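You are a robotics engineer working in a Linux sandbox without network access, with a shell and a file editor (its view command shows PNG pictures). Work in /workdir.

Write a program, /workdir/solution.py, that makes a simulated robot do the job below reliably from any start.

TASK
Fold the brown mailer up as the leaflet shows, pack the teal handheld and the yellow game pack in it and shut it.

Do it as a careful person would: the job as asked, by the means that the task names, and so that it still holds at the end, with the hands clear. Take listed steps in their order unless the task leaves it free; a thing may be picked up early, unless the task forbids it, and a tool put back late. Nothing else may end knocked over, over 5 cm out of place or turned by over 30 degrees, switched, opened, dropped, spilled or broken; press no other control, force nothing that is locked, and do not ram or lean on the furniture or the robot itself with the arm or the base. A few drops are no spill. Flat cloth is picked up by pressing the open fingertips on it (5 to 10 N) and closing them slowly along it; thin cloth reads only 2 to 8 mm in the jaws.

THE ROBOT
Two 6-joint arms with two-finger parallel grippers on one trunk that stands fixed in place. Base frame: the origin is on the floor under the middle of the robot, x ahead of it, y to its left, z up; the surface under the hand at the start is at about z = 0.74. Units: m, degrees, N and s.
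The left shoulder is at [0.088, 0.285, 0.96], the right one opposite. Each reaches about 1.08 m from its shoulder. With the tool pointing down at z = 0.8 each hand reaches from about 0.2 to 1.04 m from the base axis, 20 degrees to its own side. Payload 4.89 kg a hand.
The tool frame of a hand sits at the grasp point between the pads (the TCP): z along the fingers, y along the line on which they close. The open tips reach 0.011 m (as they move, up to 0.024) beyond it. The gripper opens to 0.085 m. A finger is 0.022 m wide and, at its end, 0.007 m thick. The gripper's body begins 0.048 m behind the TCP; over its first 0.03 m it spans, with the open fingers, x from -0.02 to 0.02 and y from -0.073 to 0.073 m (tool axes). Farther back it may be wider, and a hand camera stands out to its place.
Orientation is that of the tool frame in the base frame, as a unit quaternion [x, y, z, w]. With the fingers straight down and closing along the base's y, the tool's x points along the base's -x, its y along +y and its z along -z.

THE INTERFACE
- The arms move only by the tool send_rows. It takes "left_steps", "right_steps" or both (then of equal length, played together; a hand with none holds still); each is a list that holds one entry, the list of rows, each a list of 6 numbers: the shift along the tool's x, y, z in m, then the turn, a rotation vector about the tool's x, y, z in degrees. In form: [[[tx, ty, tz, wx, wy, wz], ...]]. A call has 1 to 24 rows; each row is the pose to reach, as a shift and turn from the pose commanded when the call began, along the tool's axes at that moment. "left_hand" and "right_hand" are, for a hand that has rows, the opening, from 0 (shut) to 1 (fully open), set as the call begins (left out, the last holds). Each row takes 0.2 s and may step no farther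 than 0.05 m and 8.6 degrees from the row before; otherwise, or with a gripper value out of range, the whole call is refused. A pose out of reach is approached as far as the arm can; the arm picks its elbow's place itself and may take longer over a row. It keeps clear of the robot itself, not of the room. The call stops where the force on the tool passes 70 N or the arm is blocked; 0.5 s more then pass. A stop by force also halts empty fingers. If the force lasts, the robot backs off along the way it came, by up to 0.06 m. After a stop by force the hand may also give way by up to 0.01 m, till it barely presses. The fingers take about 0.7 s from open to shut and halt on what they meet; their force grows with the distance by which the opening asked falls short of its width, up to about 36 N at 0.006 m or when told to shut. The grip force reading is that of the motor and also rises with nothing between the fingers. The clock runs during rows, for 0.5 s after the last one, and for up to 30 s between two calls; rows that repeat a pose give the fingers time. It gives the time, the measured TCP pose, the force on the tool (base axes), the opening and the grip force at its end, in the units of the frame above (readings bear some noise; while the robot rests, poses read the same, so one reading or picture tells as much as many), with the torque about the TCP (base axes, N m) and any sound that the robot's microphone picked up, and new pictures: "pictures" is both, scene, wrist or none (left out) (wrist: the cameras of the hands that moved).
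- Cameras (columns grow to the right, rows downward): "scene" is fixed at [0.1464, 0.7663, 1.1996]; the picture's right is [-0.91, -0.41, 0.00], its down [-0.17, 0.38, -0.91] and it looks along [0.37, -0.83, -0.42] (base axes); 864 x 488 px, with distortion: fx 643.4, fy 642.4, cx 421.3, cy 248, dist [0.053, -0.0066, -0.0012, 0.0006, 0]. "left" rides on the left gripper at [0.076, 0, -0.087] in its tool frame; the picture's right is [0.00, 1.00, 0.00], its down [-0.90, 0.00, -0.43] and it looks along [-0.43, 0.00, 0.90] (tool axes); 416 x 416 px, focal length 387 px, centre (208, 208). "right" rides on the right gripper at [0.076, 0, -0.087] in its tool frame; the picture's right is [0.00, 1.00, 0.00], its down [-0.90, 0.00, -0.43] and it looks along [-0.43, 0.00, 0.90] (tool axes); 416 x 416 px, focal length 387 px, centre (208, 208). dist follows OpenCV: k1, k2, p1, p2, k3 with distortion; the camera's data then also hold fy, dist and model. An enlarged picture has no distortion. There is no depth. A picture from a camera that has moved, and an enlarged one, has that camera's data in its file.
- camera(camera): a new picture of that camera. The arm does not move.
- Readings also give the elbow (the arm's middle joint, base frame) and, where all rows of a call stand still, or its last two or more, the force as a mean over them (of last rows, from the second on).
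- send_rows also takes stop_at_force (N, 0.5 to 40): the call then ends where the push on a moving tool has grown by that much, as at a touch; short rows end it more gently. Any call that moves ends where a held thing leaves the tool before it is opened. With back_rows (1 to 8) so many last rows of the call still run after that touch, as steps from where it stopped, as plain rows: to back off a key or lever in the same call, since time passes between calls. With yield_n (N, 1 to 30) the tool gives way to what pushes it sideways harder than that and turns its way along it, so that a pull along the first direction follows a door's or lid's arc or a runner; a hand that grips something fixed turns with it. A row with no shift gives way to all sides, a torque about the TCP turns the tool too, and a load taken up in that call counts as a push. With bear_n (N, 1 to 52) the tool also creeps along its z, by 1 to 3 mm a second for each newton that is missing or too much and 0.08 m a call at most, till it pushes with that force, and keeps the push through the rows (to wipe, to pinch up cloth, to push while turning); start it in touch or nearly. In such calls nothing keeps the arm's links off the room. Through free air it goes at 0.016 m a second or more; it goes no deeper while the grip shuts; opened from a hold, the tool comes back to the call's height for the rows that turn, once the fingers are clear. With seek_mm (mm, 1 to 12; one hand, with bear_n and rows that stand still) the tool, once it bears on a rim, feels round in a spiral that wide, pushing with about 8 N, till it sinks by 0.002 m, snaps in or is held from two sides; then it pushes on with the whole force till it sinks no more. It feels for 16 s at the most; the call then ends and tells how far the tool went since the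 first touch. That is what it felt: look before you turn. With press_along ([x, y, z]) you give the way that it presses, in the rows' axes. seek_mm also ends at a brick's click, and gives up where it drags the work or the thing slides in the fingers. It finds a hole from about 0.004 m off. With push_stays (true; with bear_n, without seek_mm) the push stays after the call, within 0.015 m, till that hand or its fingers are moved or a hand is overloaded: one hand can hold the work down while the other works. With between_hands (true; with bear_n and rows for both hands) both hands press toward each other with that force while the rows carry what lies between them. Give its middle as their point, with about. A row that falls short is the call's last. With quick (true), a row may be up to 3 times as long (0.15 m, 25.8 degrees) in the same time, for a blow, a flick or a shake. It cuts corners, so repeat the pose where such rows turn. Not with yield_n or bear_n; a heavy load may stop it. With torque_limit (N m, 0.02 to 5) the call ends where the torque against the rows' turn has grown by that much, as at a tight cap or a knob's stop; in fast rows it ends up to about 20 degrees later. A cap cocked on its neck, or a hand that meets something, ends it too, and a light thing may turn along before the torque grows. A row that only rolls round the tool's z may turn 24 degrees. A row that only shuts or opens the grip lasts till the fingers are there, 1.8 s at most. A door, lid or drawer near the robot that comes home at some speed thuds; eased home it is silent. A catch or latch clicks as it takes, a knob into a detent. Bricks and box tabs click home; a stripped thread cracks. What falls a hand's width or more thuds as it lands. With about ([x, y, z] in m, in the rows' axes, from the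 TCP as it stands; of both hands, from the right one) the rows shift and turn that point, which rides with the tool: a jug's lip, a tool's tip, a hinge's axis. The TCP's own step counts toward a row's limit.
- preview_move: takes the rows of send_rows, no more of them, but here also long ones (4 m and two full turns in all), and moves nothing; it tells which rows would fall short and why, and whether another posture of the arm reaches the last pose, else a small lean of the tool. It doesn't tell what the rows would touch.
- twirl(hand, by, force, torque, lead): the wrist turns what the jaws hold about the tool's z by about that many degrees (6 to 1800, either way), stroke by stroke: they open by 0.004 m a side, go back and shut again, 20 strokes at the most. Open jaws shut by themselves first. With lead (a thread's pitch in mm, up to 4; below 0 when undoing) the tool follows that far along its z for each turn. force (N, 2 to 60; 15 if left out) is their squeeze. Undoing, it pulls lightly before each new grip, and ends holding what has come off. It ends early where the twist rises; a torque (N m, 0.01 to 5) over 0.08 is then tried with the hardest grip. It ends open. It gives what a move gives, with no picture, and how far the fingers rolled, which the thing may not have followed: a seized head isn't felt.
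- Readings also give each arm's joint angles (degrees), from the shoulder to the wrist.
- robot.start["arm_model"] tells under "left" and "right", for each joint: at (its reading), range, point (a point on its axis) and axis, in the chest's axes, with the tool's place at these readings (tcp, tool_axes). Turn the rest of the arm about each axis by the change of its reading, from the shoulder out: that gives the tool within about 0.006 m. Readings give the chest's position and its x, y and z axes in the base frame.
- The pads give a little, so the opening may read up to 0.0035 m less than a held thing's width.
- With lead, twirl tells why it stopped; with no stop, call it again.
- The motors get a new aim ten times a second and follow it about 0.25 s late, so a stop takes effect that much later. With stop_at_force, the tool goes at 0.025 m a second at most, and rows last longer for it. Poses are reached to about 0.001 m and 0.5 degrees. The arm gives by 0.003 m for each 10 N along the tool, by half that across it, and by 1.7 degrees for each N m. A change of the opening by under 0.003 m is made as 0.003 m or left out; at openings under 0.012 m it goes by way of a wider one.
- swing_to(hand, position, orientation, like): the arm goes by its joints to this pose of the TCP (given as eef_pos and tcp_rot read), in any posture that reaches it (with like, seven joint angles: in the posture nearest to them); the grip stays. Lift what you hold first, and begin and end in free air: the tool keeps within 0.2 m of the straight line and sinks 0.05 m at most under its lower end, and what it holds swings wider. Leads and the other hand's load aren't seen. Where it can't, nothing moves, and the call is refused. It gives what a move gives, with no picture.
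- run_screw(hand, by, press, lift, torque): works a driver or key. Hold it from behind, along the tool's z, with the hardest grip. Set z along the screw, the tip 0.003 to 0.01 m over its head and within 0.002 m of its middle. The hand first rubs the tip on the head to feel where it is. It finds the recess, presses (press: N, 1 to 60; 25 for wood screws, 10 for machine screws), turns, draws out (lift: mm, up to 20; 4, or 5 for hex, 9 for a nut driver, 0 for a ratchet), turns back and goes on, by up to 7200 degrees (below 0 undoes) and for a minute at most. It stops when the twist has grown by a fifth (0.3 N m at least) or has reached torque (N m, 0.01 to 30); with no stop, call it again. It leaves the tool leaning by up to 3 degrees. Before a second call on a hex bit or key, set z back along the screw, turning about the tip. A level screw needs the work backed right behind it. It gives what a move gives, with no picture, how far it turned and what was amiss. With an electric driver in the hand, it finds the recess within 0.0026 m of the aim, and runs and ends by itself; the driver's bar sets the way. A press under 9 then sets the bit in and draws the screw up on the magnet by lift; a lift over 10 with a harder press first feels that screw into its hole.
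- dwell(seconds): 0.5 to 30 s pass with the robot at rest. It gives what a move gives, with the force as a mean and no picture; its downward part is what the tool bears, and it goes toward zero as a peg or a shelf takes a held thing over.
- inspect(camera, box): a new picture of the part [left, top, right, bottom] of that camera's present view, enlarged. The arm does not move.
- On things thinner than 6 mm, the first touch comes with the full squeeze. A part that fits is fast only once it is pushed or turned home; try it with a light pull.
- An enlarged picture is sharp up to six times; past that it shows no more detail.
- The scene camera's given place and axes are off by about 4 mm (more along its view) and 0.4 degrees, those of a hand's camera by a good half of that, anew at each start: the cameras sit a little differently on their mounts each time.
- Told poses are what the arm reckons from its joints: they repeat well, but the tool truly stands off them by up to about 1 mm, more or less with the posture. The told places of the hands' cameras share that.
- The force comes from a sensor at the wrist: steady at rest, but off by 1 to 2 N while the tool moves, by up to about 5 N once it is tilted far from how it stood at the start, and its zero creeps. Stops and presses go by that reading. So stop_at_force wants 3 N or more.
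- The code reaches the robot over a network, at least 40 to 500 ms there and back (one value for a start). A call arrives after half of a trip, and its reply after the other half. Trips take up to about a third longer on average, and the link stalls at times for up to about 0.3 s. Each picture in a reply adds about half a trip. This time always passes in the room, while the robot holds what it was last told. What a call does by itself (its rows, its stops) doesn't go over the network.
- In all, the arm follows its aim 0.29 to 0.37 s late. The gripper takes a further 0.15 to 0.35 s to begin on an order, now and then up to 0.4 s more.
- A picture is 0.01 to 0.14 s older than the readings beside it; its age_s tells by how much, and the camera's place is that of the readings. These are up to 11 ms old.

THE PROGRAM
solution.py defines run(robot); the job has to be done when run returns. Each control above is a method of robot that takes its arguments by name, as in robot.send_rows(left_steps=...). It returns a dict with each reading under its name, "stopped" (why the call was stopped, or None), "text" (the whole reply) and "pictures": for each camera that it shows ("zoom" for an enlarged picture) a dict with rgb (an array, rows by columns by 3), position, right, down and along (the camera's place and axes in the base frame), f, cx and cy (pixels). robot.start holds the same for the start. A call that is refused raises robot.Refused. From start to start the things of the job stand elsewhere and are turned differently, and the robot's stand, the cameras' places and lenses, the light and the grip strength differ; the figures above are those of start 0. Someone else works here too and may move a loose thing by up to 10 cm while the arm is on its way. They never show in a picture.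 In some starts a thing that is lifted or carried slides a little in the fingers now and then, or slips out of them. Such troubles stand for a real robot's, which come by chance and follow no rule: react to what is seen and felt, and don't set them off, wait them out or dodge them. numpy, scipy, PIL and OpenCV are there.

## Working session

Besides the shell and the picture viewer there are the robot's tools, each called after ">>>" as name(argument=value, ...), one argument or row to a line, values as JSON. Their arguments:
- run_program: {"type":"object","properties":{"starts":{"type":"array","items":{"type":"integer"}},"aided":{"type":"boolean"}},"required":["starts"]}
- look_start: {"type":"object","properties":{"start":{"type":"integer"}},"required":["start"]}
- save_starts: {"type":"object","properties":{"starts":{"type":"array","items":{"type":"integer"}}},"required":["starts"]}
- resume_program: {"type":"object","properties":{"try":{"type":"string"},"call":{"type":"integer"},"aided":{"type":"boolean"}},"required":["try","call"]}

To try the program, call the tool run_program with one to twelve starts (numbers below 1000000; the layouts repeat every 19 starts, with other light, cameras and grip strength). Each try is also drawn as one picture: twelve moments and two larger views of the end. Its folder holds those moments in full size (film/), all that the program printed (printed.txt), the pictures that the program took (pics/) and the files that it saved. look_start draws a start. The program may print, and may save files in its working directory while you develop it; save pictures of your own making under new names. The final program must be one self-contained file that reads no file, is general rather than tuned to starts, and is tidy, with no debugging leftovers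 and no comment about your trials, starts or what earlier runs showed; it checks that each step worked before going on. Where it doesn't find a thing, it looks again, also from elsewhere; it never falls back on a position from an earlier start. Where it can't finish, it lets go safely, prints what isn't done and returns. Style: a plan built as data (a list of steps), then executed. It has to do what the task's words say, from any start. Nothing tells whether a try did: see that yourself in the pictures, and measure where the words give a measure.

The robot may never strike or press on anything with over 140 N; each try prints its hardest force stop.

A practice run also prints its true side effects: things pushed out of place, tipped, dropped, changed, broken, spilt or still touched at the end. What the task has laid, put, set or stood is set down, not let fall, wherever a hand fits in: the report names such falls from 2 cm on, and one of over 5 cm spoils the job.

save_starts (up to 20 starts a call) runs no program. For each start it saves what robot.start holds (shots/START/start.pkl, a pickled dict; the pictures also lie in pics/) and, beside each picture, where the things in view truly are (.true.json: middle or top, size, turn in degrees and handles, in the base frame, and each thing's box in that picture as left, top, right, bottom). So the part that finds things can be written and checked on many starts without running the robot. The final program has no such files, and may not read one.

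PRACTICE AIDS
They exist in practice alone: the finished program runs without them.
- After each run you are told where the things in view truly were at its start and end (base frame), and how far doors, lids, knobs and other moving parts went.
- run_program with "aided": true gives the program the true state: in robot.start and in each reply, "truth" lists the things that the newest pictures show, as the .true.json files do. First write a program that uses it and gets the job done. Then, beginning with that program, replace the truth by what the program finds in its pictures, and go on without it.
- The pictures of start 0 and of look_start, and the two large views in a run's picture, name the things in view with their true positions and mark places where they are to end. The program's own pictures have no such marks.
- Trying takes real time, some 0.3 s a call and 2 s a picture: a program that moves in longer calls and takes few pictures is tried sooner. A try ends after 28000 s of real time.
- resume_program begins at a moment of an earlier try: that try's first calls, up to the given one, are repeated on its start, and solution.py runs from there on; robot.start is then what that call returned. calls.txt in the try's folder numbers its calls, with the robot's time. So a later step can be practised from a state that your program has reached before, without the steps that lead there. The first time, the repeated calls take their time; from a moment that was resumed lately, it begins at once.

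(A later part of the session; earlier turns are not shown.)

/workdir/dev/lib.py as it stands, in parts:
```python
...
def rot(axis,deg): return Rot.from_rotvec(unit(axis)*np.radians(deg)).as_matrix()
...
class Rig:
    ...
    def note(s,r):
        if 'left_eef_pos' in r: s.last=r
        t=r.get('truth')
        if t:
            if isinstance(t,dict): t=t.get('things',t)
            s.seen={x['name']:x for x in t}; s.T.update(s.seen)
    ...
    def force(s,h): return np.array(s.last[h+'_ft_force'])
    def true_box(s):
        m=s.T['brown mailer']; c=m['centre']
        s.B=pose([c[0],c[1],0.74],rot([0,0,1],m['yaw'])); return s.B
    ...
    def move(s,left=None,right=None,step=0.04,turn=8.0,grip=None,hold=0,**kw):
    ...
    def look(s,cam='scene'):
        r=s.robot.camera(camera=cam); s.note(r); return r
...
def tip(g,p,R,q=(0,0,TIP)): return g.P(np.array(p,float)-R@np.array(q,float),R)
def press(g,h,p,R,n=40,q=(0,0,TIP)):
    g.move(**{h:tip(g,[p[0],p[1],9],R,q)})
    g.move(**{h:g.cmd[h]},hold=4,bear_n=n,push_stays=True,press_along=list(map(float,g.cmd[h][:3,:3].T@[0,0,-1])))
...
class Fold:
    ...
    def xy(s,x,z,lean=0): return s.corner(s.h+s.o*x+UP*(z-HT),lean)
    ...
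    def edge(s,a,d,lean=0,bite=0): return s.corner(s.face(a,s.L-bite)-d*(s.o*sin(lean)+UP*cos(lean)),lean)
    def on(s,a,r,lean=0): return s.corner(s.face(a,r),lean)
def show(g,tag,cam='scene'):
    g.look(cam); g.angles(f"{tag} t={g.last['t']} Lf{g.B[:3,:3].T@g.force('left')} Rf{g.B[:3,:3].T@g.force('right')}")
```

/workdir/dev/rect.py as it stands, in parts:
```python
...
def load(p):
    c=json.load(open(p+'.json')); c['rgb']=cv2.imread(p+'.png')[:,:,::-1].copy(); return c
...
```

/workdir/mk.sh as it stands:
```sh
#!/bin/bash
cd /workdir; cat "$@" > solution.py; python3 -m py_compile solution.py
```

View /workdir/tmp/film.png

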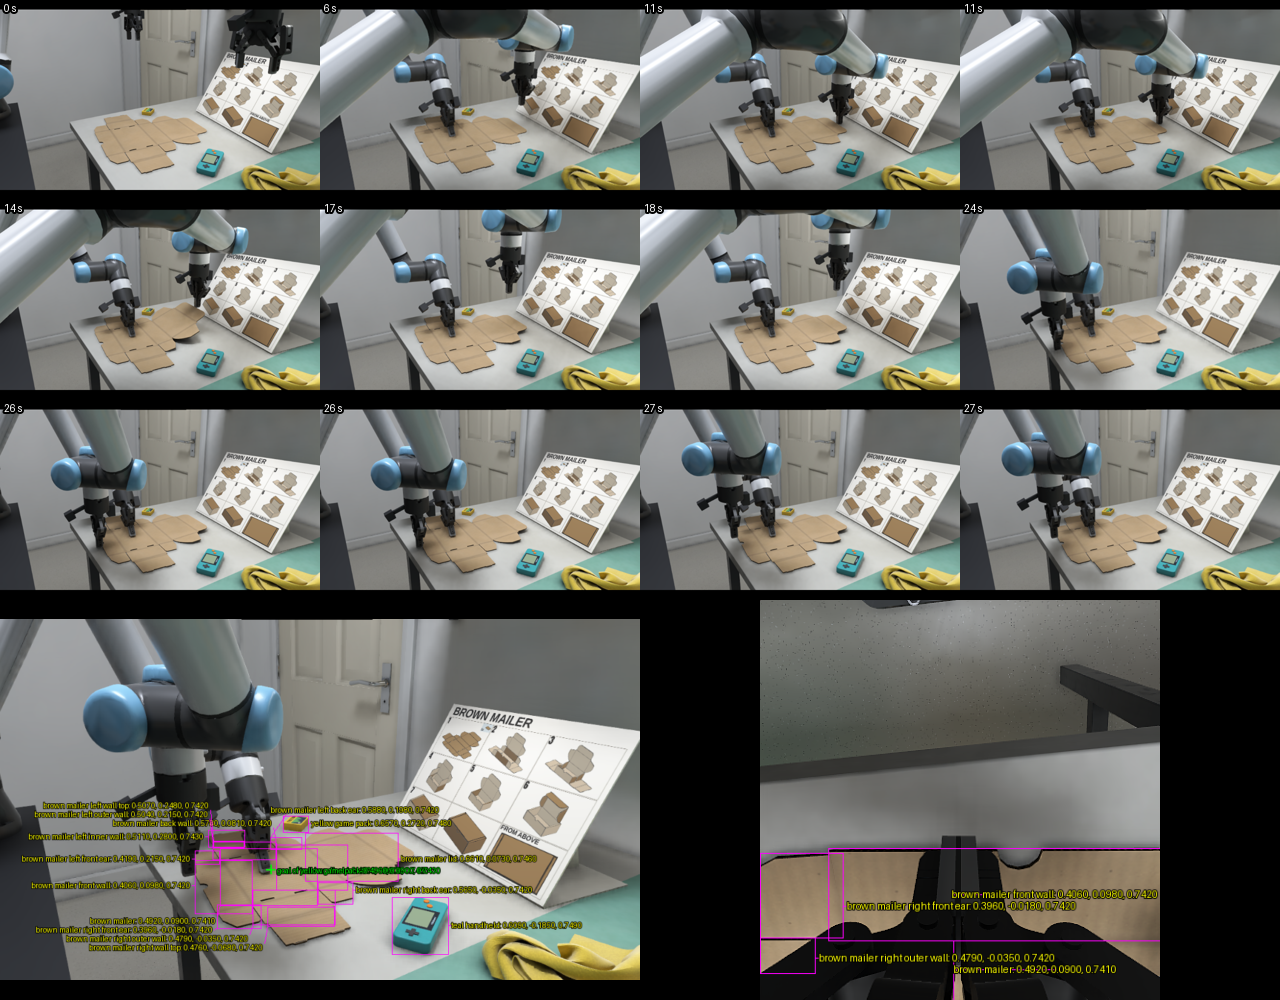

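```bash
cd /workdir && python3 - <<'E'
import cv2,pickle,json,numpy as np
a=cv2.imread('runs/013_start4/film/09_26s.png'); b=cv2.imread('runs/013_start4/film/04_14s.png'); print(a.shape)
h,w=a.shape[:2]
A=cv2.resize(a[int(h*.15):int(h*.85),int(w*.1):int(w*.55)],None,fx=2,fy=2,interpolation=cv2.INTER_CUBIC)
B=cv2.resize(b[int(h*.15):int(h*.85),int(w*.25):int(w*.75)],None,fx=2,fy=2,interpolation=cv2.INTER_CUBIC)
cv2.imwrite('tmp/v.png',np.hstack([A,B]))
s=pickle.load(open('shots/4/start.pkl','rb'))
print(json.dumps(s['arm_model']['right'])[:1800]); print(s.keys())
E
cat dev/rect.py dev/mont.py
```

```text
(400, 640, 3)
{"at": [3.31, 18.1, 0.0, 85.14, 103.25, 89.99, 3.3], "range": [[-170.0, 170.0], [-95.0, 112.0], [0.0, 0.0], [2.0, 164.0], [-66.0, 273.0], [-170.0, 170.0], [-175.0, 175.0]], "point": [[0.06, -0.42, 0.0], [0.052, -0.2822, 0.0], [0.052, -0.2822, 0.0], [0.1914, -0.4054, 0.404], [0.5724, -0.3833, 0.3142], [0.5651, -0.2565, 0.3142], [0.6649, -0.2507, 0.2142]], "axis": [[0.0, 0.0, 1.0], [-0.0578, 0.9983, 0.0], [0.0, 0.0, 0.0], [-0.0578, 0.9983, 0.0], [0.0578, -0.9983, 0.0], [-0.9983, -0.0578, -0.0002], [0.0002, 0.0002, -1.0]], "slides": [false, false, false, false, false, false, false], "tcp": [0.6649, -0.2507, 0.0722], "tool_axes": [[-1.0, -0.0002, -0.0002], [-0.0002, 1.0, 0.0002], [0.0002, 0.0002, -1.0]]}
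dict_keys(['stopped', 'text', 't', 'left_eef_pos', 'left_tcp_rot', 'left_ft_force', 'left_wrist_torque', 'left_finger_gap', 'left_grip_force', 'left_joint angles', 'left_elbow', 'right_eef_pos', 'right_tcp_rot', 'right_ft_force', 'right_wrist_torque', 'right_finger_gap', 'right_grip_force', 'right_joint angles', 'right_elbow', 'chest position', 'chest axes', 'pictures', 'arm_model'])
import json,numpy as np,cv2
def load(p):
    c=json.load(open(p+'.json')); c['rgb']=cv2.imread(p+'.png')[:,:,::-1].copy(); return c
def project(c,P):
    d=P-np.array(c['position']); z=d@np.array(c['along']); x=d@np.array(c['right'])/z; y=d@np.array(c['down'])/z
    if 'dist' in c:
        k1,k2,p1,p2,k3=c['dist']; r=x*x+y*y; k=1+k1*r+k2*r*r+k3*r**3
        x,y=x*k+2*p1*x*y+p2*(r+2*x*x),y*k+p1*(r+2*y*y)+2*p2*x*y
    return np.stack([c['f']*x+c['cx']-0.5,c.get('fy',c['f'])*y+c['cy']-0.5],-1)
def rectify(c,cx,cy,yaw,u0,u1,v0,v1,s,z=0.743,grid=10):
    a=np.radians(yaw); U=np.array([np.cos(a),np.sin(a),0]); V=np.array([-U[1],U[0],0])
    u,v=np.meshgrid(np.arange(u0,u1,1/s),np.arange(v1,v0,-1/s))
    P=np.array([cx,cy,z])+u[...,None]*U/1000+v[...,None]*V/1000
    m=project(c,P).astype(np.float32); im=cv2.remap(c['rgb'],m[...,0],m[...,1],cv2.INTER_CUBIC)
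    if grid:
        o=im.copy()
        for g in range(int(np.ceil(u0/grid))*grid,u1,grid):
            x=int(round((g-u0)*s)); cv2.line(o,(x,0),(x,o.shape[0]),(0,0,255),1); cv2.putText(im,str(g),(x+1,10),0,0.35,(255,0,0))
        for g in range(int(np.ceil(v0/grid))*grid,v1,grid):
            y=int(round((v1-g)*s)); cv2.line(o,(0,y),(o.shape[1],y),(0,0,255),1); cv2.putText(im,str(g),(0,y-1),0,0.35,(255,0,0))
        im=cv2.addWeighted(im,0.75,o,0.25,0)
    return im
import sys
from PIL import Image, ImageDraw
out=sys.argv[1]; cols=int(sys.argv[2]); w=int(sys.argv[3]); fs=sys.argv[4:]
ims=[Image.open(f).convert('RGB') for f in fs]
ims=[i.resize((w,int(i.size[1]*w/i.size[0])),Image.LANCZOS) for i in ims]
h=max(i.size[1] for i in ims)
W=Image.new('RGB',(w*cols,h*((len(ims)+cols-1)//cols)))
for j,i in enumerate(ims):
    ImageDraw.Draw(i).text((3,3),fs[j].split('/')[-1],fill=(255,0,0))
    W.paste(i,((j%cols)*w,(j//cols)*h))
W.save(out)
```

View /workdir/tmp/v.png

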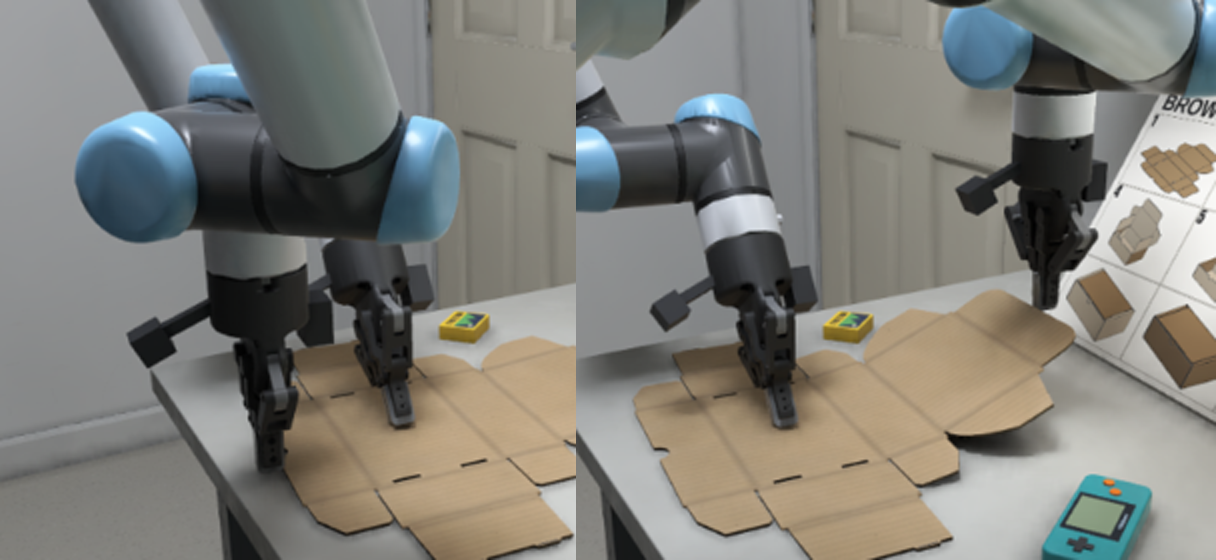

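```bash
cd /workdir && cat > dev/e7.py <<'E'
def run(robot):
    g=Rig(robot); g.true_box()
    L=rot([0,1,0],-30)@D
    fr=Fold(g,(55,-56.4),(0,-1),58.8)
    g.move(left=tip(g,[-50,25,60],L),right=fr.xy(68,80),grip={'left':0,'right':0},hold=2)
    press(g,'left',(-50,25),L)
    g.move(right=fr.xy(66,6)); g.move(right=fr.xy(63,-1),step=0.003)
    g.move(right=[fr.xy(58.8-5*k/3,-1) for k in range(4)]+[fr.edge(a,0.5,0,5) for a in range(8,49,8)]); show(g,'front')
    g.move(right=fr.xy(70,45)); show(g,'free')
    g.move(right=fr.xy(66,3))
    g.move(right=[fr.edge(a,max(0,min(14,59*sin(a)-2)),0,3 if a<50 else 0) for a in range(18,91,8)]+[fr.on(a,45) for a in range(97,161,7)]); show(g,'160')
    g.move(right=[fr.on(a,45) for a in range(150,69,-20)]+[fr.xy(30,90)]); show(g,'free')
    bk=Fold(g,(55,-56.4),(0,1),58.8,cam=-1)
    g.move(right=[bk.xy(20,90),bk.xy(20,45)])
    for to in (110,130,160):
        g.move(right=[bk.on(a,45) for a in range(90,to+1,10)]); show(g,f'rev{180-to}')
        g.move(right=[bk.on(a,45) for a in range(to,79,-10)]); show(g,'free')
E
./mk.sh dev/lib.py dev/e7.py; python3 - <<'E'
import os
for gl in ('egl','osmesa'):
    os.system(f"MUJOCO_GL={gl} python3 -c \"import mujoco;print(mujoco.__version__);m=mujoco.MjModel.from_xml_string('<mujoco><worldbody><geom size=\\\"1\\\"/></worldbody></mujoco>');r=mujoco.Renderer(m,100,100);print('ok')\" 2>&1 | tail -2 | cut -c1-200")
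E
```

```text
                         ^^^^^^^^^^^^^^^^^^^^^^^^^^^^^^
AttributeError: 'NoneType' object has no attribute 'eglQueryString'
                                        ^^^^^^^^^^^^^^^^
AttributeError: 'NoneType' object has no attribute 'glGetError'
```

>>> run_program(
  starts=[4],
  aided=true,
)

```text
start 4: the program ran to its end; ended at 36 s after 27 calls; force stops 0; side effects: return box is still touched; picture: runs/014_start4/film.png
truly, at the start (base frame, m): brown mailer middle [0.49, 0.09, 0.741], turned -96.0 degrees; teal handheld middle [0.609, -0.185, 0.749], turned 32.0 degrees; brown mailer inside top [0.494, 0.09, 0.743], turned -96.0 degrees; yellow game pack middle [0.657, 0.272, 0.748], turned -140.0 degrees; yellow cloth middle [0.69, -0.363, 0.756], its own corners [[0.665, -0.295, 0.741], [0.614, -0.378, 0.741], [0.744, -0.483, 0.741], [0.784, -0.305, 0.741]], 34% lying open; brown mailer right lid wing middle [0.649, -0.034, 0.741], turned to 0.0 degrees (shut 90.0, open 0.0); brown mailer right back ear middle [0.561, -0.036, 0.741], turned to 0.0 degrees (shut 90.0, open 0.0); brown mailer right inner wall middle [0.469, -0.1, 0.741], turned to 0.0 degrees (shut 90.0, open 0.0); mailer leaflet middle [0.927, -0.043, 0.873], turned -97.0 degrees; brown mailer right wall top middle [0.473, -0.068, 0.741], turned to 0.0 degrees (shut 90.0, open 0.0); brown mailer left inner wall middle [0.51, 0.279, 0.741], turned to 0.0 degrees (shut 90.0, open 0.0); brown mailer right outer wall middle [0.476, -0.035, 0.741], turned to -0.0 degrees (shut 90.0, open 0.0); brown mailer left wall top middle [0.507, 0.247, 0.741], turned to 0.0 degrees (shut 90.0, open 0.0); brown mailer left back ear middle [0.586, 0.198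, 0.741], turned to 0.0 degrees (shut 90.0, open 0.0); brown mailer left lid wing middle [0.671, 0.177, 0.741], turned to 0.0 degrees (shut 90.0, open 0.0); brown mailer left outer wall middle [0.503, 0.215, 0.741], turned to -0.0 degrees (shut 90.0, open 0.0)
truly, at the end (base frame, m): brown mailer middle [0.492, 0.089, 0.741], turned -95.0 degrees; teal handheld middle [0.609, -0.185, 0.749], turned 32.0 degrees; brown mailer inside top [0.496, 0.089, 0.743], turned -95.0 degrees; yellow game pack middle [0.657, 0.272, 0.748], turned -140.0 degrees; brown mailer left outer wall middle [0.503, 0.214, 0.742], turned to 0.4 degrees (shut 90.0, open 0.0); brown mailer left back ear middle [0.587, 0.199, 0.742], turned to 0.1 degrees (shut 90.0, open 0.0); brown mailer back wall middle [0.578, 0.082, 0.742], turned to 0.1 degrees (shut 90.0, open 0.0); brown mailer front wall middle [0.406, 0.097, 0.742], turned to 0.0 degrees (shut 90.0, open 0.0); brown mailer left wall top middle [0.506, 0.247, 0.742], turned to -0.0 degrees (shut 90.0, open 0.0); brown mailer right front ear middle [0.397, -0.02, 0.742], turned to -0.0 degrees (shut 90.0, open 0.0); brown mailer right outer wall middle [0.48, -0.035, 0.742], turned to 0.4 degrees (shut 90.0, open 0.0); brown mailer left front ear middle [0.418, 0.214, 0.742], turned to 0.0 degrees (shut 90.0, open 0.0); brown mailer right wall top middle [0.477, -0.068, 0.742], turned to -0.0 degrees (shut 90.0, open 0.0); brown mailer left inner wall middle [0.509, 0.279, 0.742], turned to -0.0 degrees (shut 90.0, open 0.0); brown mailer left lid wing middle [0.672, 0.179, 0.742], turned to 0.0 degrees (shut 90.0, open 0.0); brown mailer right back ear middle [0.565, -0.035, 0.742], turned to 0.0 degrees (shut 90.0, open 0.0)
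truly, parts that move: brown mailer right lid wing turns from 90 (shut) to 0 (open) degrees: 0 at the start, 0 to 0 on the way, 0 at the end; brown mailer right back ear turns from 90 (shut) to 0 (open) degrees: 0 at the start, 0 to 0 on the way, 0 at the end; brown mailer right inner wall turns from 90 (shut) to 0 (open) degrees: 0 at the start, 0 to 0 on the way, -0 at the end; brown mailer right wall top turns from 90 (shut) to 0 (open) degrees: 0 at the start, 0 to 0 on the way, -0 at the end; brown mailer left inner wall turns from 90 (shut) to 0 (open) degrees: 0 at the start, 0 to 0 on the way, -0 at the end; brown mailer right outer wall turns from 90 (shut) to 0 (open) degrees: -0 at the start, -0 to 0.4 on the way, 0.4 at the end; brown mailer left wall top turns from 90 (shut) to 0 (open) degrees: 0 at the start, 0 to 0 on the way, -0 at the end; brown mailer left back ear turns from 90 (shut) to 0 (open) degrees: 0 at the start, 0 to 0.1 on the way, 0.1 at the end
front t=12.3 Lf[ 0.2 -6.8 41.3] Rf[ 1.  -0.3  0. ] | bw=0 fw=0 lbe=0 lfe=0 liw=-0 llw=0 low=0 lwt=-0 l=-0 rfe=-0 row=0 rwt=-0 | [0.492, 0.089, 0.741] -95.0 0
free t=13.2 Lf[ 0.1 -7.4 42. ] Rf[ 0.7 -0.3 -0.2] | bw=0 fw=0 lbe=0 lfe=0 liw=-0 llw=0 low=0 lwt=-0 l=-0 rfe=-0 row=0 rwt=-0 | [0.492, 0.089, 0.741] -95.0 0
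160 t=19.1 Lf[ 0.4 -6.5 40.7] Rf[ 0.5  0.2 -0.1] | bw=0 fw=0 lbe=0 lfe=0 liw=-0 llw=0 low=0 lwt=-0 rbe=0 rfe=-0 riw=-0 row=0 rwt=-0 | [0.492, 0.089, 0.741] -95.0 0
free t=21.4 Lf[-0.2 -6.3 40.6] Rf[ 0.9 -0.4 -0.5] | bw=0 fw=0 lbe=0 lfe=0 liw=-0 llw=0 low=0 lwt=-0 l=-0 rfe=-0 row=0 rwt=-0 | [0.492, 0.089, 0.741] -95.0 0
rev70 t=25.1 Lf[ 0.  -6.1 40.9] Rf[ 0.4  0.6 -0.3] | bw=0 fw=0 lbe=0 lfe=0 liw=-0 llw=0 low=0 lwt=-0 l=-0 rfe=-0 row=0 rwt=-0 | [0.492, 0.089, 0.741] -95.0 0
free t=26.7 Lf[ 0.3 -6.2 41.4] Rf[-0.2 -1.1  0.2] | bw=0 fw=0 lbe=0 lfe=0 liw=-0 llw=0 low=0 lwt=-0 rbe=0 rfe=-0 row=0 rwt=-0 | [0.492, 0.089, 0.741] -95.0 0
rev50 t=28.5 Lf[ 0.1 -6.  40.8] Rf[ 0.8 -0.5 -0.5] | bw=0 fw=0 lbe=0 lfe=0 liw=-0 llw=0 low=0 lwt=-0 l=-0 rfe=-0 row=0 rwt=-0 | [0.492, 0.089, 0.741] -95.0 0
free t=30.5 Lf[ 0.5 -5.7 41.2] Rf[ 0.2 -1.  -0.4] | bw=0 fw=0 lbe=0 lfe=0 liw=-0 llw=0 low=0 lwt=-0 rbe=0 rfe=-0 row=0 rwt=-0 | [0.492, 0.089, 0.741] -95.0 0
rev20 t=32.9 Lf[ 0.5 -6.1 40.9] Rf[0.3 0.  0. ] | bw=0 fw=0 lbe=0 lfe=0 liw=-0 llw=0 low=0 lwt=-0 l=-0 rfe=-0 row=0 rwt=-0 | [0.492, 0.089, 0.741] -95.0 0
free t=35.5 Lf[ 0.6 -6.  41.4] Rf[ 0.2 -0.2 -0.1] | bw=0 fw=0 lbe=0 lfe=0 liw=-0 llw=0 low=0 lwt=-0 rbe=0 rfe=-0 row=0 rwt=-0 | [0.492, 0.089, 0.741] -95.0 0
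```

```bash
cd /workdir && for r in 005 006 007 008 009 010 011 012; do echo == $r; cut -c1-125 runs/${r}_*/printed.txt | head -24; done 2>/dev/null | cut -c1-125 | head -120; sed -n '/^def run/,$p' runs/012*/solution.py
```

```text
== 005
 t=4.4 L p[-50.5  -0.2  30.6] f[-0.8  0.6  0.5] g0.0 R p[235.3  -0.   29.8] f[-0.3  0.3  0.3] g0.0 
 t=6.0 L p[-50.6  -0.5  24.7] f[-2.5 -3.7 17.8] g0.0 R p[235.1  -0.5  29.6] f[-0.4  0.2  0.4] g0.0 
STOPPED: stopped in row 5 (right hand): the force on the tool changed by as muc
 t=7.7 L p[-50.6  -0.4  24.6] f[-2.8 -4.1 20. ] g0.0 R p[235.1  -0.6  23.7] f[-0.2 -0.   0.6] g0.0 
 t=8.7 L p[-50.6  -0.4  24.6] f[-2.6 -4.1 19.7] g0.0 R p[227.8  -0.3  23.9] f[0.1 0.  0.6] g0.0 
STOPPED: stopped in row 6 (right hand): the force on the tool changed by as muc
 t=10.7 L p[-50.6  -0.4  24.6] f[-2.4 -4.  20.3] g0.0 R p[223.9   0.4  25.8] f[-1.2 -0.6  4.1] g0.0 
 t=11.7 L p[-50.6  -0.4  24.6] f[-2.4 -3.9 20. ] g0.0 R p[223.7   0.7  25.4] f[ 0.7 -1.4  7.5] g0.0 
 | bw=0 fw=0 lbe=0 liw=-0 llw=0 low=0 l=-0 rbe=0 rfe=0 riw=-0 rlw=-0 row=0 rwt=-0 | [0.386, 0.003, 0.741] -97.0 0
 t=13.0 L p[-50.6  -0.4  24.6] f[-2.8 -4.2 20.1] g0.0 R p[223.7   0.7  25.9] f[ 0.6 -0.8  4.1] g0.0 
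 | bw=0 fw=0 lbe=0 liw=-0 llw=0 low=0 l=-0 rbe=0 rfe=0 riw=-0 rlw=-0 row=0 rwt=-0 | [0.386, 0.003, 0.741] -97.0 0
 t=14.3 L p[-50.6  -0.4  24.6] f[-2.6 -4.1 20.4] g0.0 R p[223.6   0.2  28. ] f[-0.1  0.3  0.3] g0.0 
 | bw=0 fw=0 lbe=0 liw=-0 llw=0 low=0 l=-0 rbe=0 rfe=0 riw=-0 rlw=-0 row=0 rwt=-0 | [0.386, 0.003, 0.741] -97.0 0
 t=15.8 L p[-50.6  -0.4  24.6] f[-2.6 -4.1 20. ] g0.0 R p[222.8  -0.4  32.7] f[ 0.4 -0.2  0.1] g0.0 
 | bw=0 fw=0 lbe=0 liw=-0 llw=0 low=0 l=-0 rbe=0 rfe=0 riw=-0 rlw=-0 row=0 rwt=-0 | [0.386, 0.003, 0.741] -97.0 0
 t=17.9 L p[-50.5  -0.3  24.6] f[-2.3 -3.9 20.2] g0.0 R p[221.2   0.3  42.9] f[ 0.   0.  -0.3] g0.0 
 | bw=0 fw=0 lbe=0 liw=-0 llw=0 low=0 l=-0 rbe=0 rfe=0 riw=-0 rlw=-0 row=0 rwt=-0 | [0.386, 0.003, 0.741] -97.0 0
 t=19.2 L p[-50.5  -0.3  24.6] f[-2.7 -3.9 20.1] g0.0 R p[206.8   0.2  48.5] f[0.5 0.1 0.1] g0.0 
 | bw=0 fw=0 lbe=0 lfe=0 liw=-0 llw=0 l=-0 rbe=0 rfe=0 riw=-0 rlw=-0 row=0 rwt=-0 | [0.386, 0.003, 0.741] -97.0 0
 t=20.5 L p[-50.5  -0.3  24.6] f[-2.3 -3.4 19.7] g0.0 R p[198.6  -0.2  65.5] f[-0.1  0.3 -0.1] g0.0 
 | bw=0 fw=0 lbe=0 lfe=0 llw=0 low=0 l=-0 rbe=0 rfe=0 riw=-0 rlw=-0 row=0 rwt=-0 | [0.386, 0.003, 0.741] -97.0 0
 t=22.1 L p[-50.5  -0.3  24.6] f[-2.9 -3.8 20. ] g0.0 R p[180.8   0.   88.5] f[-0.1 -0.5 -0.1] g0.0 
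 | bw=0 fw=0 lbe=0 lfe=0 liw=-0 low=0 lwt=-0 l=-0 rbe=0 rfe=0 riw=-0 row=0 rwt=-0 | [0.386, 0.003, 0.741] -97.0 0
 t=23.5 L p[-50.5  -0.3  24.6] f[-2.6 -3.7 19.9] g0.0 R p[158.7  -0.4 105.5] f[-0.3  0.2 -0.1] g0.0 
== 006
STOPPED: stopped in row 19 (left hand): the arm was blocked (hand on something 
 t=4.3 L p[-120.8    5.   124.3] f[-3.6  1.1  2.3] g85.2 R p[ 61.5   1.9 122.6] f[-0.5  0.  -0.3] g0.0 ['the left wrist leant
 t=7.3 L p[-121.2    5.2  124.3] f[-3.7  1.2  2.2] g85.2 R p[ 61.6   2.  122.6] f[-0.7 -0.3 -0.2] g40.1 ['stops so far: 1']
 t=10.4 L p[-121.2    5.2  124.3] f[-3.6  0.9  2.3] g85.2 R p[ 61.6   2.  122.6] f[-0.5  0.  -0.3] g85.2 ['stops so far: 1']
 t=14.5 L p[-121.2    5.2  124.4] f[-3.6  0.9  2.2] g85.2 R p[ 59.7   0.9 120.1] f[-0.5  0.   0.3] g0.0 ['stops so far: 1']
 t=17.6 L p[-121.2    5.2  124.3] f[-3.7  0.8  2.2] g85.2 R p[ 59.6   0.9 120.2] f[0.1 0.  0.1] g30.0 ['stops so far: 1']
== 007
outer above [229.5  -0.7  25.9] [-0.2 -0.1  0.5] 0.0 
z1 [229.7  -0.   25. ] [-0.3 -0.   0.7] 0.0 
z0 [229.6  -0.5  24. ] [-0.5 -0.3  1.1] 0.0 
z-1 [229.6  -0.7  23.5] [0.  0.  1.7] 0.0 
u220 [227.9   0.2  23.7] [-0.   0.3  0.4] 0.0 
u219 [227.    0.1  23.6] [-0.2 -0.1  0.1] 0.0 
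u218 [225.8  -0.1  23.5] [1.1 0.  2. ] 0.0 
u217 [225.1  -0.3  23.5] [0.7 0.1 0.5] 0.0 
u216 [224.7  -0.3  23.4] [4.2 0.6 2.6] 0.0 
up1 [224.8  -0.4  24.7] [3.7 1.2 0. ] 0.0 
up3 [224.6  -0.2  26.6] [ 5.8  0.7 -0.3] 0.0 
up6 [224.3  -0.4  29.7] [5.7 1.3 0. ] 0.0 
up10 [223.8  -0.4  33.9] [6.  0.7 0.3] 0.0 
up16 [222.6  -0.5  40.1] [5.2 1.  0.3] 0.0 
 | bw=0 fw=0 lbe=0 liw=-0 llw=0 low=0 l=-0 rbe=0 rfe=0 riw=5 rlw=-0 row=2 rwt=6 | [0.386, 0.003, 0.741] -97.0 0
side above [232.7  -0.7  26.1] [-0.3  0.3  0.5] 0.0 
z1 [232.9  -0.   24.9] [-0.2  0.3  0.6] 0.0 
z0 [232.9  -0.2  24. ] [-0.3 -0.1  0.9] 0.0 
z-1 [232.9  -0.4  23.5] [-0.2  0.5  1.9] 0.0 
u220 [230.9  -0.8  23.6] [0.2 0.3 0.8] 0.0 
u219 [230.3  -0.   23.5] [0.4 0.2 3.1] 0.0 
u218 [230.2  -0.2  23.6] [3.2 0.7 0.5] 0.0 
u217 [230.1  -0.3  23.6] [6.3 0.7 0.7] 0.0 
u216 [230.   -0.3  23.7] [9.5 0.3 1.1] 0.0 
== 008
touch t 8.9 [  50.2 -126.8   23.9] [ 0.1 -6.9  3.3] fw -0.0 0 
45 t 12.6 [  51.  -108.1   60.5] [ 0.4 -0.7  0.1] fw 0.8 0 
at 60 t 14.6 [ 50.4 -99.2  49.6] [ 0.4 -1.5  0.4] fw 0.8 0 
free t 16.0 [  50.6 -136.8   48.8] [-0.1  0.3 -0.6] fw 0.8 0 
later t 16.0 [  50.6 -136.8   48.8] [-0.1  0.3 -0.6] fw 0.8 0 
at 90 t 26.4 [ 50.3 -69.6  49.2] [-0.5 -1.5  0.3] fw 0.8 0 
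free t 28.4 [  50.6 -135.8   49. ] [ 1.2 -0.5 -0.6] fw 0.8 0 
later t 28.4 [  50.6 -135.8   49. ] [ 1.2 -0.5 -0.6] fw 0.8 0 
at 110 t 39.7 [ 50.4 -55.1  66.2] [ 0.4 -1.3  0.1] fw 0.8 0 
free t 42.1 [  50.8 -136.9   49. ] [-0.  -0.6 -0.6] fw 0.8 0 
later t 42.1 [  50.8 -136.9   49. ] [-0.  -0.6 -0.6] fw 0.8 0 
at 130 t 54.1 [ 50.6 -42.3  59.1] [ 0.2 -0.8 -0.4] fw 0.7 0 
free t 56.8 [  50.5 -136.5   49.2] [ 0.8 -1.   0.1] fw 0.7 0 
later t 56.8 [  50.5 -136.5   49.2] [ 0.8 -1.   0.1] fw 0.7 0 
at 150 t 69.6 [ 50.  -32.4  48.3] [ 0.4 -0.7 -0.2] fw 0.7 0 
free t 72.8 [  50.8 -136.3   49.5] [-0.2 -0.6 -0.1] fw 0.7 0 
later t 72.8 [  50.8 -136.3   49.5] [-0.2 -0.6 -0.1] fw 0.7 0 
at 170 t 87.1 [ 50.9 -26.6  34.6] [ 0.2  0.2 -0.8] fw 0.7 0 
free t 90.7 [  50.3 -136.4   49.3] [ 0.3 -0.3  0.1] fw 0.7 0 
later t 90.7 [  50.3 -136.4   49.3] [ 0.3 -0.3  0.1] fw 0.7 0 
== 009
touch t 8.9 [  50.2 -126.8   23.9] [ 0.1 -6.9  3.3] fw -0.0 0 
15 t 10.6 [  50.5 -122.9   38.6] [ 0.1 -0.5  0.3] fw 0.7 0 
30 t 12.4 [  50.3 -110.6   52.7] [ 0.6 -0.  -0.6] fw 0.7 0 
45 t 14.2 [ 50.8 -93.5  65. ] [ 0.5 -1.2 -0.4] fw 0.7 0 
t: 14.2
left_eef_pos: [0.5325, 0.1596, 0.7634]
left_tcp_rot: [0.05, 0.951, -0.304, -0.014]
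left_ft_force: [-4.6, -0.8, 24.2]
left_still pressing with: 25
left_wrist_torque: [-0.04, 0.13, -0.01]
left_finger_gap: 0.0
left_grip_force: 19.4
left_joint angles: [-1.6, 30.9, 0.0, 124.2, 149.9, 54.9, -9.2]
left_elbow: [0.2779, 0.4189, 1.325]
right_eef_pos: [0.3917, 0.0493, 0.805]
right_tcp_rot: [0.051, 0.999, 0.0, 0.0]
right_ft_force: [-1.2, -0.4, -0.4]
right_wrist_torque: [0.05, -0.17, 0.01]
right_finger_gap: 0.0
right_grip_force: 19.1
right_joint angles: [41.3, 27.5, 0.0, 110.4, 137.8, 90.0, 47.2]
right_elbow: [0.2029, -0.2861, 1.337]
right joints allow a turn about the tool's z of: [120.0, -220.0]
chest position: [-0.0005, -0.0002, 0.9599]
== 010
flat 3 corner z 2.90 fz -0.3 | flat 0 corner z 0.10 fz -0.3 | flat -1.5 corner z -0.20 fz 5.0 | flat -3 corner z -0.30 fz 8.0
x45 3 corner z 3.69 fz 0.3 | x45 0 corner z -0.01 fz 0.0 | x45 -1.5 corner z -0.11 fz 3.1 | x45 -3 corner z -0.17 fz 9.1 | 
x20 3 corner z 2.78 fz -0.3 | x20 0 corner z -0.22 fz 0.6 | x20 -1.5 corner z -0.22 fz 2.8 | x20 -3 corner z -0.33 fz 8.4 | 
y20 3 corner z 3.25 fz -0.4 | y20 0 corner z 0.05 fz -0.5 | y20 -1.5 corner z -1.05 fz 0.3 | y20 -3 corner z -1.05 fz 4.0 | 
y45 3 corner z 3.05 fz 0.5 | y45 0 corner z -0.25 fz 0.3 | y45 -1.5 corner z -1.45 fz 0.5 | y45 -3 corner z -1.73 fz 6.1 | 
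SHORT right (np.float64(0.0063475041870992), np.float64(0.15984159472980342)) ["right hand out of reach, approached as far as
y60 3 corner z 9.32 fz 1.1 | SHORT right (np.float64(0.009344396312565896), np.float64(0.15984159472980275)) ["right hand out
y60 0 corner z 9.32 fz 1.1 | SHORT right (np.float64(0.010843486937642475), np.float64(0.15984159472980275)) ["right hand out
y60 -1.5 corner z 9.32 fz 1.3 | SHORT right (np.float64(0.012342798527374107), np.float64(0.15984159472980275)) ["right hand 
y60 -3 corner z 9.32 fz 1.2 | 
outer [  49.6 -126.2   23.9] [-0.2 -0.9  2.1] fw -0.0 
touch [  49.8 -121.1   24.1] [ 1.  -5.7  3.7] fw -0.0 
2 [  50.1 -120.6   24.5] [ 0.9 -5.1  0.2] fw 0.4 
4 [  50.5 -120.5   26.8] [ 1.6 -2.4 -1.3] fw 2.6 
7 [  50.8 -119.7   29.3] [ 0.6 -4.2 -1.9] fw 4.9 
10 [  49.9 -118.7   33.1] [ 0.1 -0.5  0.6] fw 0.5 
def run(robot):
    g=Rig(robot); g.true_box()
    D=aim([0,0,-1],[0,-1,0]); E=aim([0,0,-1],[1,0,0])
    def tip(p,R,l=24): return g.P(np.array(p,float)-R[:,2]*l,R)
    L=rot([0,1,0],-35)@D
    U=92.5; H=51.5
    g.move(left=tip([-20,-30,60],L),right=tip([165,-80,60],E),grip={'left':0,'right':0},hold=2)
    g.move(left=tip([-20,-30,9],L),right=tip([165,-80,6],E))
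    down=list(map(float,g.cmd['left'][:3,:3].T@[0,0,-1]))
    g.move(left=g.cmd['left'],hold=4,bear_n=40,push_stays=True,press_along=down)
    def st(tag):
        g.look('right'); a=g.seen.get('brown mailer right front ear',{}).get('now')
        print(tag,'t',g.last['t'],g.local('right'),g.B[:3,:3].T@g.force('right'),'ear',a,g.seen.get('brown mailer front wall',{}).get('now'),g.notes() or '')
    def F(u,z): return tip([u+11,-80,z],E)
    c=lambda a:np.cos(np.radians(a)); s=lambda a:np.sin(np.radians(a))
    g.move(right=F(148,-1),step=0.003)
    g.move(right=F(U+H-3,-1),step=0.002); st('touch')
    g.move(right=[F(U+(H-3)*c(a),(H-3)*s(a)-0.5) for a in range(5,51,5)]); st(50)
    g.move(right=F(150,45)); st('free')
    def P(a):
        if a<=90: return F(U+H*c(a)+1.5,15)
        r=38; return F(U+r*c(a)+1.5*s(a),1.5+r*s(a)-1.5*c(a))
    g.move(right=F(150,2))
    for a in (70,90,110,130,150,170):
        g.move(right=[F(U+45,2)]+[P(b) for b in range(50,a+1,10)],hold=2); st(f'at {a}')
        g.move(right=[P(b) for b in range(a,44,-10)]+[F(150,15)]); st('free')
        g.note(robot.dwell(seconds=6)); st('later')
        g.move(right=F(150,2))
    g.note(robot.dwell(seconds=30)); st('later')
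```

```bash
cd /workdir && sed -i 's/(55,-56.4)/(22,-56.4)/g; s/\[-50,25,60\]/[22,42,60]/; s/(-50,25)/(22,42)/; s/-30)@D/-40)@D/' dev/e7.py && ./mk.sh dev/lib.py dev/e7.py
```

```text
(no output)
```

>>> run_program(
  starts=[4],
  aided=true,
)

```text
start 4: the program ran to its end; ended at 36 s after 27 calls; force stops 0; side effects: return box is still touched; picture: runs/015_start4/film.png
truly, at the start (base frame, m): brown mailer middle [0.49, 0.09, 0.741], turned -96.0 degrees; teal handheld middle [0.609, -0.185, 0.749], turned 32.0 degrees; brown mailer inside top [0.494, 0.09, 0.743], turned -96.0 degrees; yellow game pack middle [0.657, 0.272, 0.748], turned -140.0 degrees; yellow cloth middle [0.69, -0.363, 0.756], its own corners [[0.665, -0.295, 0.741], [0.614, -0.378, 0.741], [0.744, -0.483, 0.741], [0.784, -0.305, 0.741]], 34% lying open; brown mailer right lid wing middle [0.649, -0.034, 0.741], turned to 0.0 degrees (shut 90.0, open 0.0); brown mailer right back ear middle [0.561, -0.036, 0.741], turned to 0.0 degrees (shut 90.0, open 0.0); brown mailer right inner wall middle [0.469, -0.1, 0.741], turned to 0.0 degrees (shut 90.0, open 0.0); mailer leaflet middle [0.927, -0.043, 0.873], turned -97.0 degrees; brown mailer right wall top middle [0.473, -0.068, 0.741], turned to 0.0 degrees (shut 90.0, open 0.0); brown mailer left inner wall middle [0.51, 0.279, 0.741], turned to 0.0 degrees (shut 90.0, open 0.0); brown mailer right outer wall middle [0.476, -0.035, 0.741], turned to -0.0 degrees (shut 90.0, open 0.0); brown mailer left wall top middle [0.507, 0.247, 0.741], turned to 0.0 degrees (shut 90.0, open 0.0); brown mailer left back ear middle [0.586, 0.198, 0.741], turned to 0.0 degrees (shut 90.0, open 0.0); brown mailer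 left lid wing middle [0.671, 0.177, 0.741], turned to 0.0 degrees (shut 90.0, open 0.0); brown mailer left outer wall middle [0.503, 0.215, 0.741], turned to -0.0 degrees (shut 90.0, open 0.0)
truly, at the end (base frame, m): brown mailer middle [0.49, 0.09, 0.741], turned -96.0 degrees; teal handheld middle [0.609, -0.185, 0.749], turned 32.0 degrees; brown mailer inside top [0.494, 0.09, 0.743], turned -96.0 degrees; yellow game pack middle [0.657, 0.272, 0.748], turned -140.0 degrees; brown mailer back wall middle [0.576, 0.081, 0.742], turned to 0.2 degrees (shut 90.0, open 0.0); brown mailer front wall middle [0.415, 0.098, 0.763], turned to 47.9 degrees (shut 90.0, open 0.0); brown mailer right front ear middle [0.401, -0.018, 0.761], turned to -5.5 degrees (shut 90.0, open 0.0); brown mailer right back ear middle [0.562, -0.036, 0.742], turned to 0.1 degrees (shut 90.0, open 0.0); brown mailer right outer wall middle [0.477, -0.035, 0.742], turned to 0.4 degrees (shut 90.0, open 0.0); brown mailer lid middle [0.66, 0.072, 0.742], turned to -0.0 degrees (shut 90.0, open 0.0); brown mailer left back ear middle [0.587, 0.198, 0.742], turned to 0.0 degrees (shut 90.0, open 0.0); brown mailer left outer wall middle [0.504, 0.215, 0.742], turned to 0.2 degrees (shut 90.0, open 0.0); brown mailer left front ear middle [0.426, 0.215, 0.761], turned to -5.6 degrees (shut 90.0, open 0.0); brown mailer right wall top middle [0.473, -0.068, 0.742], turned to -0.0 degrees (shut 90.0, open 0.0); brown mailer right lid wing middle [0.649, -0.034, 0.742], turned to -0.0 degrees (shut 90.0, open 0.0); brown mailer left wall top middle [0.507, 0.247, 0.742], turned to -0.0 degrees (shut 90.0, open 0.0)
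truly, parts that move: brown mailer right lid wing turns from 90 (shut) to 0 (open) degrees: 0 at the start, 0 to 0 on the way, -0 at the end; brown mailer right back ear turns from 90 (shut) to 0 (open) degrees: 0 at the start, 0 to 0.1 on the way, 0.1 at the end; brown mailer right inner wall turns from 90 (shut) to 0 (open) degrees: 0 at the start, 0 to 0 on the way, -0 at the end; brown mailer right wall top turns from 90 (shut) to 0 (open) degrees: 0 at the start, 0 to 0 on the way, -0 at the end; brown mailer left inner wall turns from 90 (shut) to 0 (open) degrees: 0 at the start, 0 to 0 on the way, 0 at the end; brown mailer right outer wall turns from 90 (shut) to 0 (open) degrees: -0 at the start, -0 to 0.4 on the way, 0.4 at the end; brown mailer left wall top turns from 90 (shut) to 0 (open) degrees: 0 at the start, 0 to 0 on the way, -0 at the end; brown mailer left back ear turns from 90 (shut) to 0 (open) degrees: 0 at the start, 0 to 0 on the way, 0 at the end
front t=12.4 Lf[ 1.1 -7.  39.4] Rf[  3.2 -15.1   8.4] | bw=0 fw=45 lbe=0 lfe=-0 low=0 lwt=-0 l=-0 rbe=0 rfe=0 rlw=0 row=0 rwt=-0 | [0.49, 0.09, 0.741] -96.0 0
free t=13.4 Lf[ 1.3 -7.8 40. ] Rf[ 1.   0.2 -0.5] | bw=0 fw=18 lbe=0 lfe=-0 low=0 lwt=-0 l=-0 rbe=0 rfe=0 rlw=0 row=0 rwt=-0 | [0.49, 0.09, 0.741] -96.0 0
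160 t=19.3 Lf[ 1.2 -5.8 38.9] Rf[  4.5 -14.6  19.3] | bw=0 fw=148 lbe=0 lfe=-30 llw=-0 low=0 l=-0 rbe=0 rfe=-30 riw=-0 rlw=-0 row=0 rwt=-0 | [0.49, 0.09, 0.741] -96.0 0
free t=21.5 Lf[ 1.1 -6.3 39.2] Rf[ 0.3 -0.1 -0.9] | bw=0 fw=76 lbe=0 lfe=-16 low=0 lwt=-0 l=-0 rbe=0 rfe=-16 rlw=-0 row=0 rwt=-0 | [0.49, 0.09, 0.741] -96.0 0
rev70 t=25.2 Lf[ 1.3 -6.9 39.5] Rf[2.1 2.3 1.6] | bw=0 fw=70 lbe=0 lfe=-16 low=0 lwt=-0 l=-0 rbe=0 rfe=-16 rlw=-0 row=0 rwt=-0 | [0.49, 0.09, 0.742] -96.0 0
free t=26.8 Lf[ 1.3 -7.1 40.1] Rf[ 0.4 -1.3  0. ] | bw=0 fw=70 lbe=0 lfe=-16 low=0 lwt=-0 l=-0 rbe=0 rfe=-16 rlw=-0 row=0 rwt=-0 | [0.49, 0.09, 0.741] -96.0 0
rev50 t=28.6 Lf[ 1.4 -6.  39.7] Rf[-0.7  1.7  1.5] | bw=0 fw=50 lbe=0 lfe=-6 low=0 lwt=-0 l=-0 rbe=0 rfe=-6 rlw=-0 row=0 rwt=-0 | [0.49, 0.09, 0.742] -96.0 0
free t=30.6 Lf[ 1.  -6.5 39.8] Rf[ 0.1 -0.6 -0.4] | bw=0 fw=59 lbe=0 lfe=-9 low=0 lwt=-0 l=-0 rbe=0 rfe=-9 rlw=-0 row=0 rwt=-0 | [0.49, 0.09, 0.741] -96.0 0
rev20 t=33.0 Lf[ 0.9 -6.4 39.8] Rf[1.2 1.1 1.2] | bw=0 fw=20 lbe=0 lfe=-2 low=0 lwt=-0 l=-0 rbe=0 rfe=-2 rlw=-0 row=0 rwt=-0 | [0.49, 0.09, 0.741] -96.0 0
free t=35.6 Lf[ 0.9 -6.5 40. ] Rf[ 0.2  0.1 -0.5] | bw=0 fw=48 lbe=0 lfe=-6 low=0 lwt=-0 l=-0 rbe=0 rfe=-6 rlw=-0 row=0 rwt=-0 | [0.49, 0.09, 0.741] -96.0 0
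```

```bash
cd /workdir
cat > dev/e8.py <<'E'
def run(robot):
    g=Rig(robot); g.true_box()
    L=rot([0,1,0],-40)@D
    fr=Fold(g,(22,-56.4),(0,-1),58.8)
    bk=Fold(g,(22,-56.4),(0,1),58.8,cam=-1)
    def st(tag):
        g.look(); n=lambda k:g.seen.get('brown mailer '+k,{}).get('now')
        print(tag,n('front wall'),'ear',n('right front ear'),'F',g.B[:3,:3].T@g.force('right'))
    g.move(left=tip(g,[22,42,60],L),right=fr.xy(68,80),grip={'left':0,'right':0},hold=2)
    press(g,'left',(22,42),L)
    g.move(right=fr.xy(66,6)); g.move(right=fr.xy(63,-1),step=0.003)
    g.move(right=[fr.xy(58.8-4*k/3,-1) for k in range(4)]+[fr.edge(a,0.5,0,4) for a in range(8,49,8)]); st('front')
    g.move(right=fr.xy(70,45)); st('free')
    g.move(right=fr.xy(66,3))
    g.move(right=[fr.edge(a,max(0,min(14,59*sin(a)-2)),0,3 if a<50 else 0) for a in range(18,91,8)])
    def go(to,wait=0):
        g.move(right=[fr.on(a,45) for a in np.linspace(90,to,7)],hold=2); st(f'at {to}')
        if wait: g.note(robot.dwell(seconds=wait)); st('held')
        g.move(right=[fr.on(a,45) for a in np.linspace(to,70,5)]+[fr.xy(45,40)]); st('free')
    go(132); go(132); go(132,15)
    g.move(right=[fr.xy(45,90),bk.xy(10,90),bk.xy(10,45)])
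    g.move(right=[bk.on(a,45) for a in range(90,161,10)]); st('rev')
    g.move(right=[bk.on(a,45) for a in range(160,79,-10)]+[bk.xy(10,90),fr.xy(65,90),fr.xy(65,25)]); st('free')
    g.move(right=[fr.edge(a,14) for a in range(50,91,8)])
    go(132); go(140); go(148)
E
./mk.sh dev/lib.py dev/e8.py
```

```text
(no output)
```

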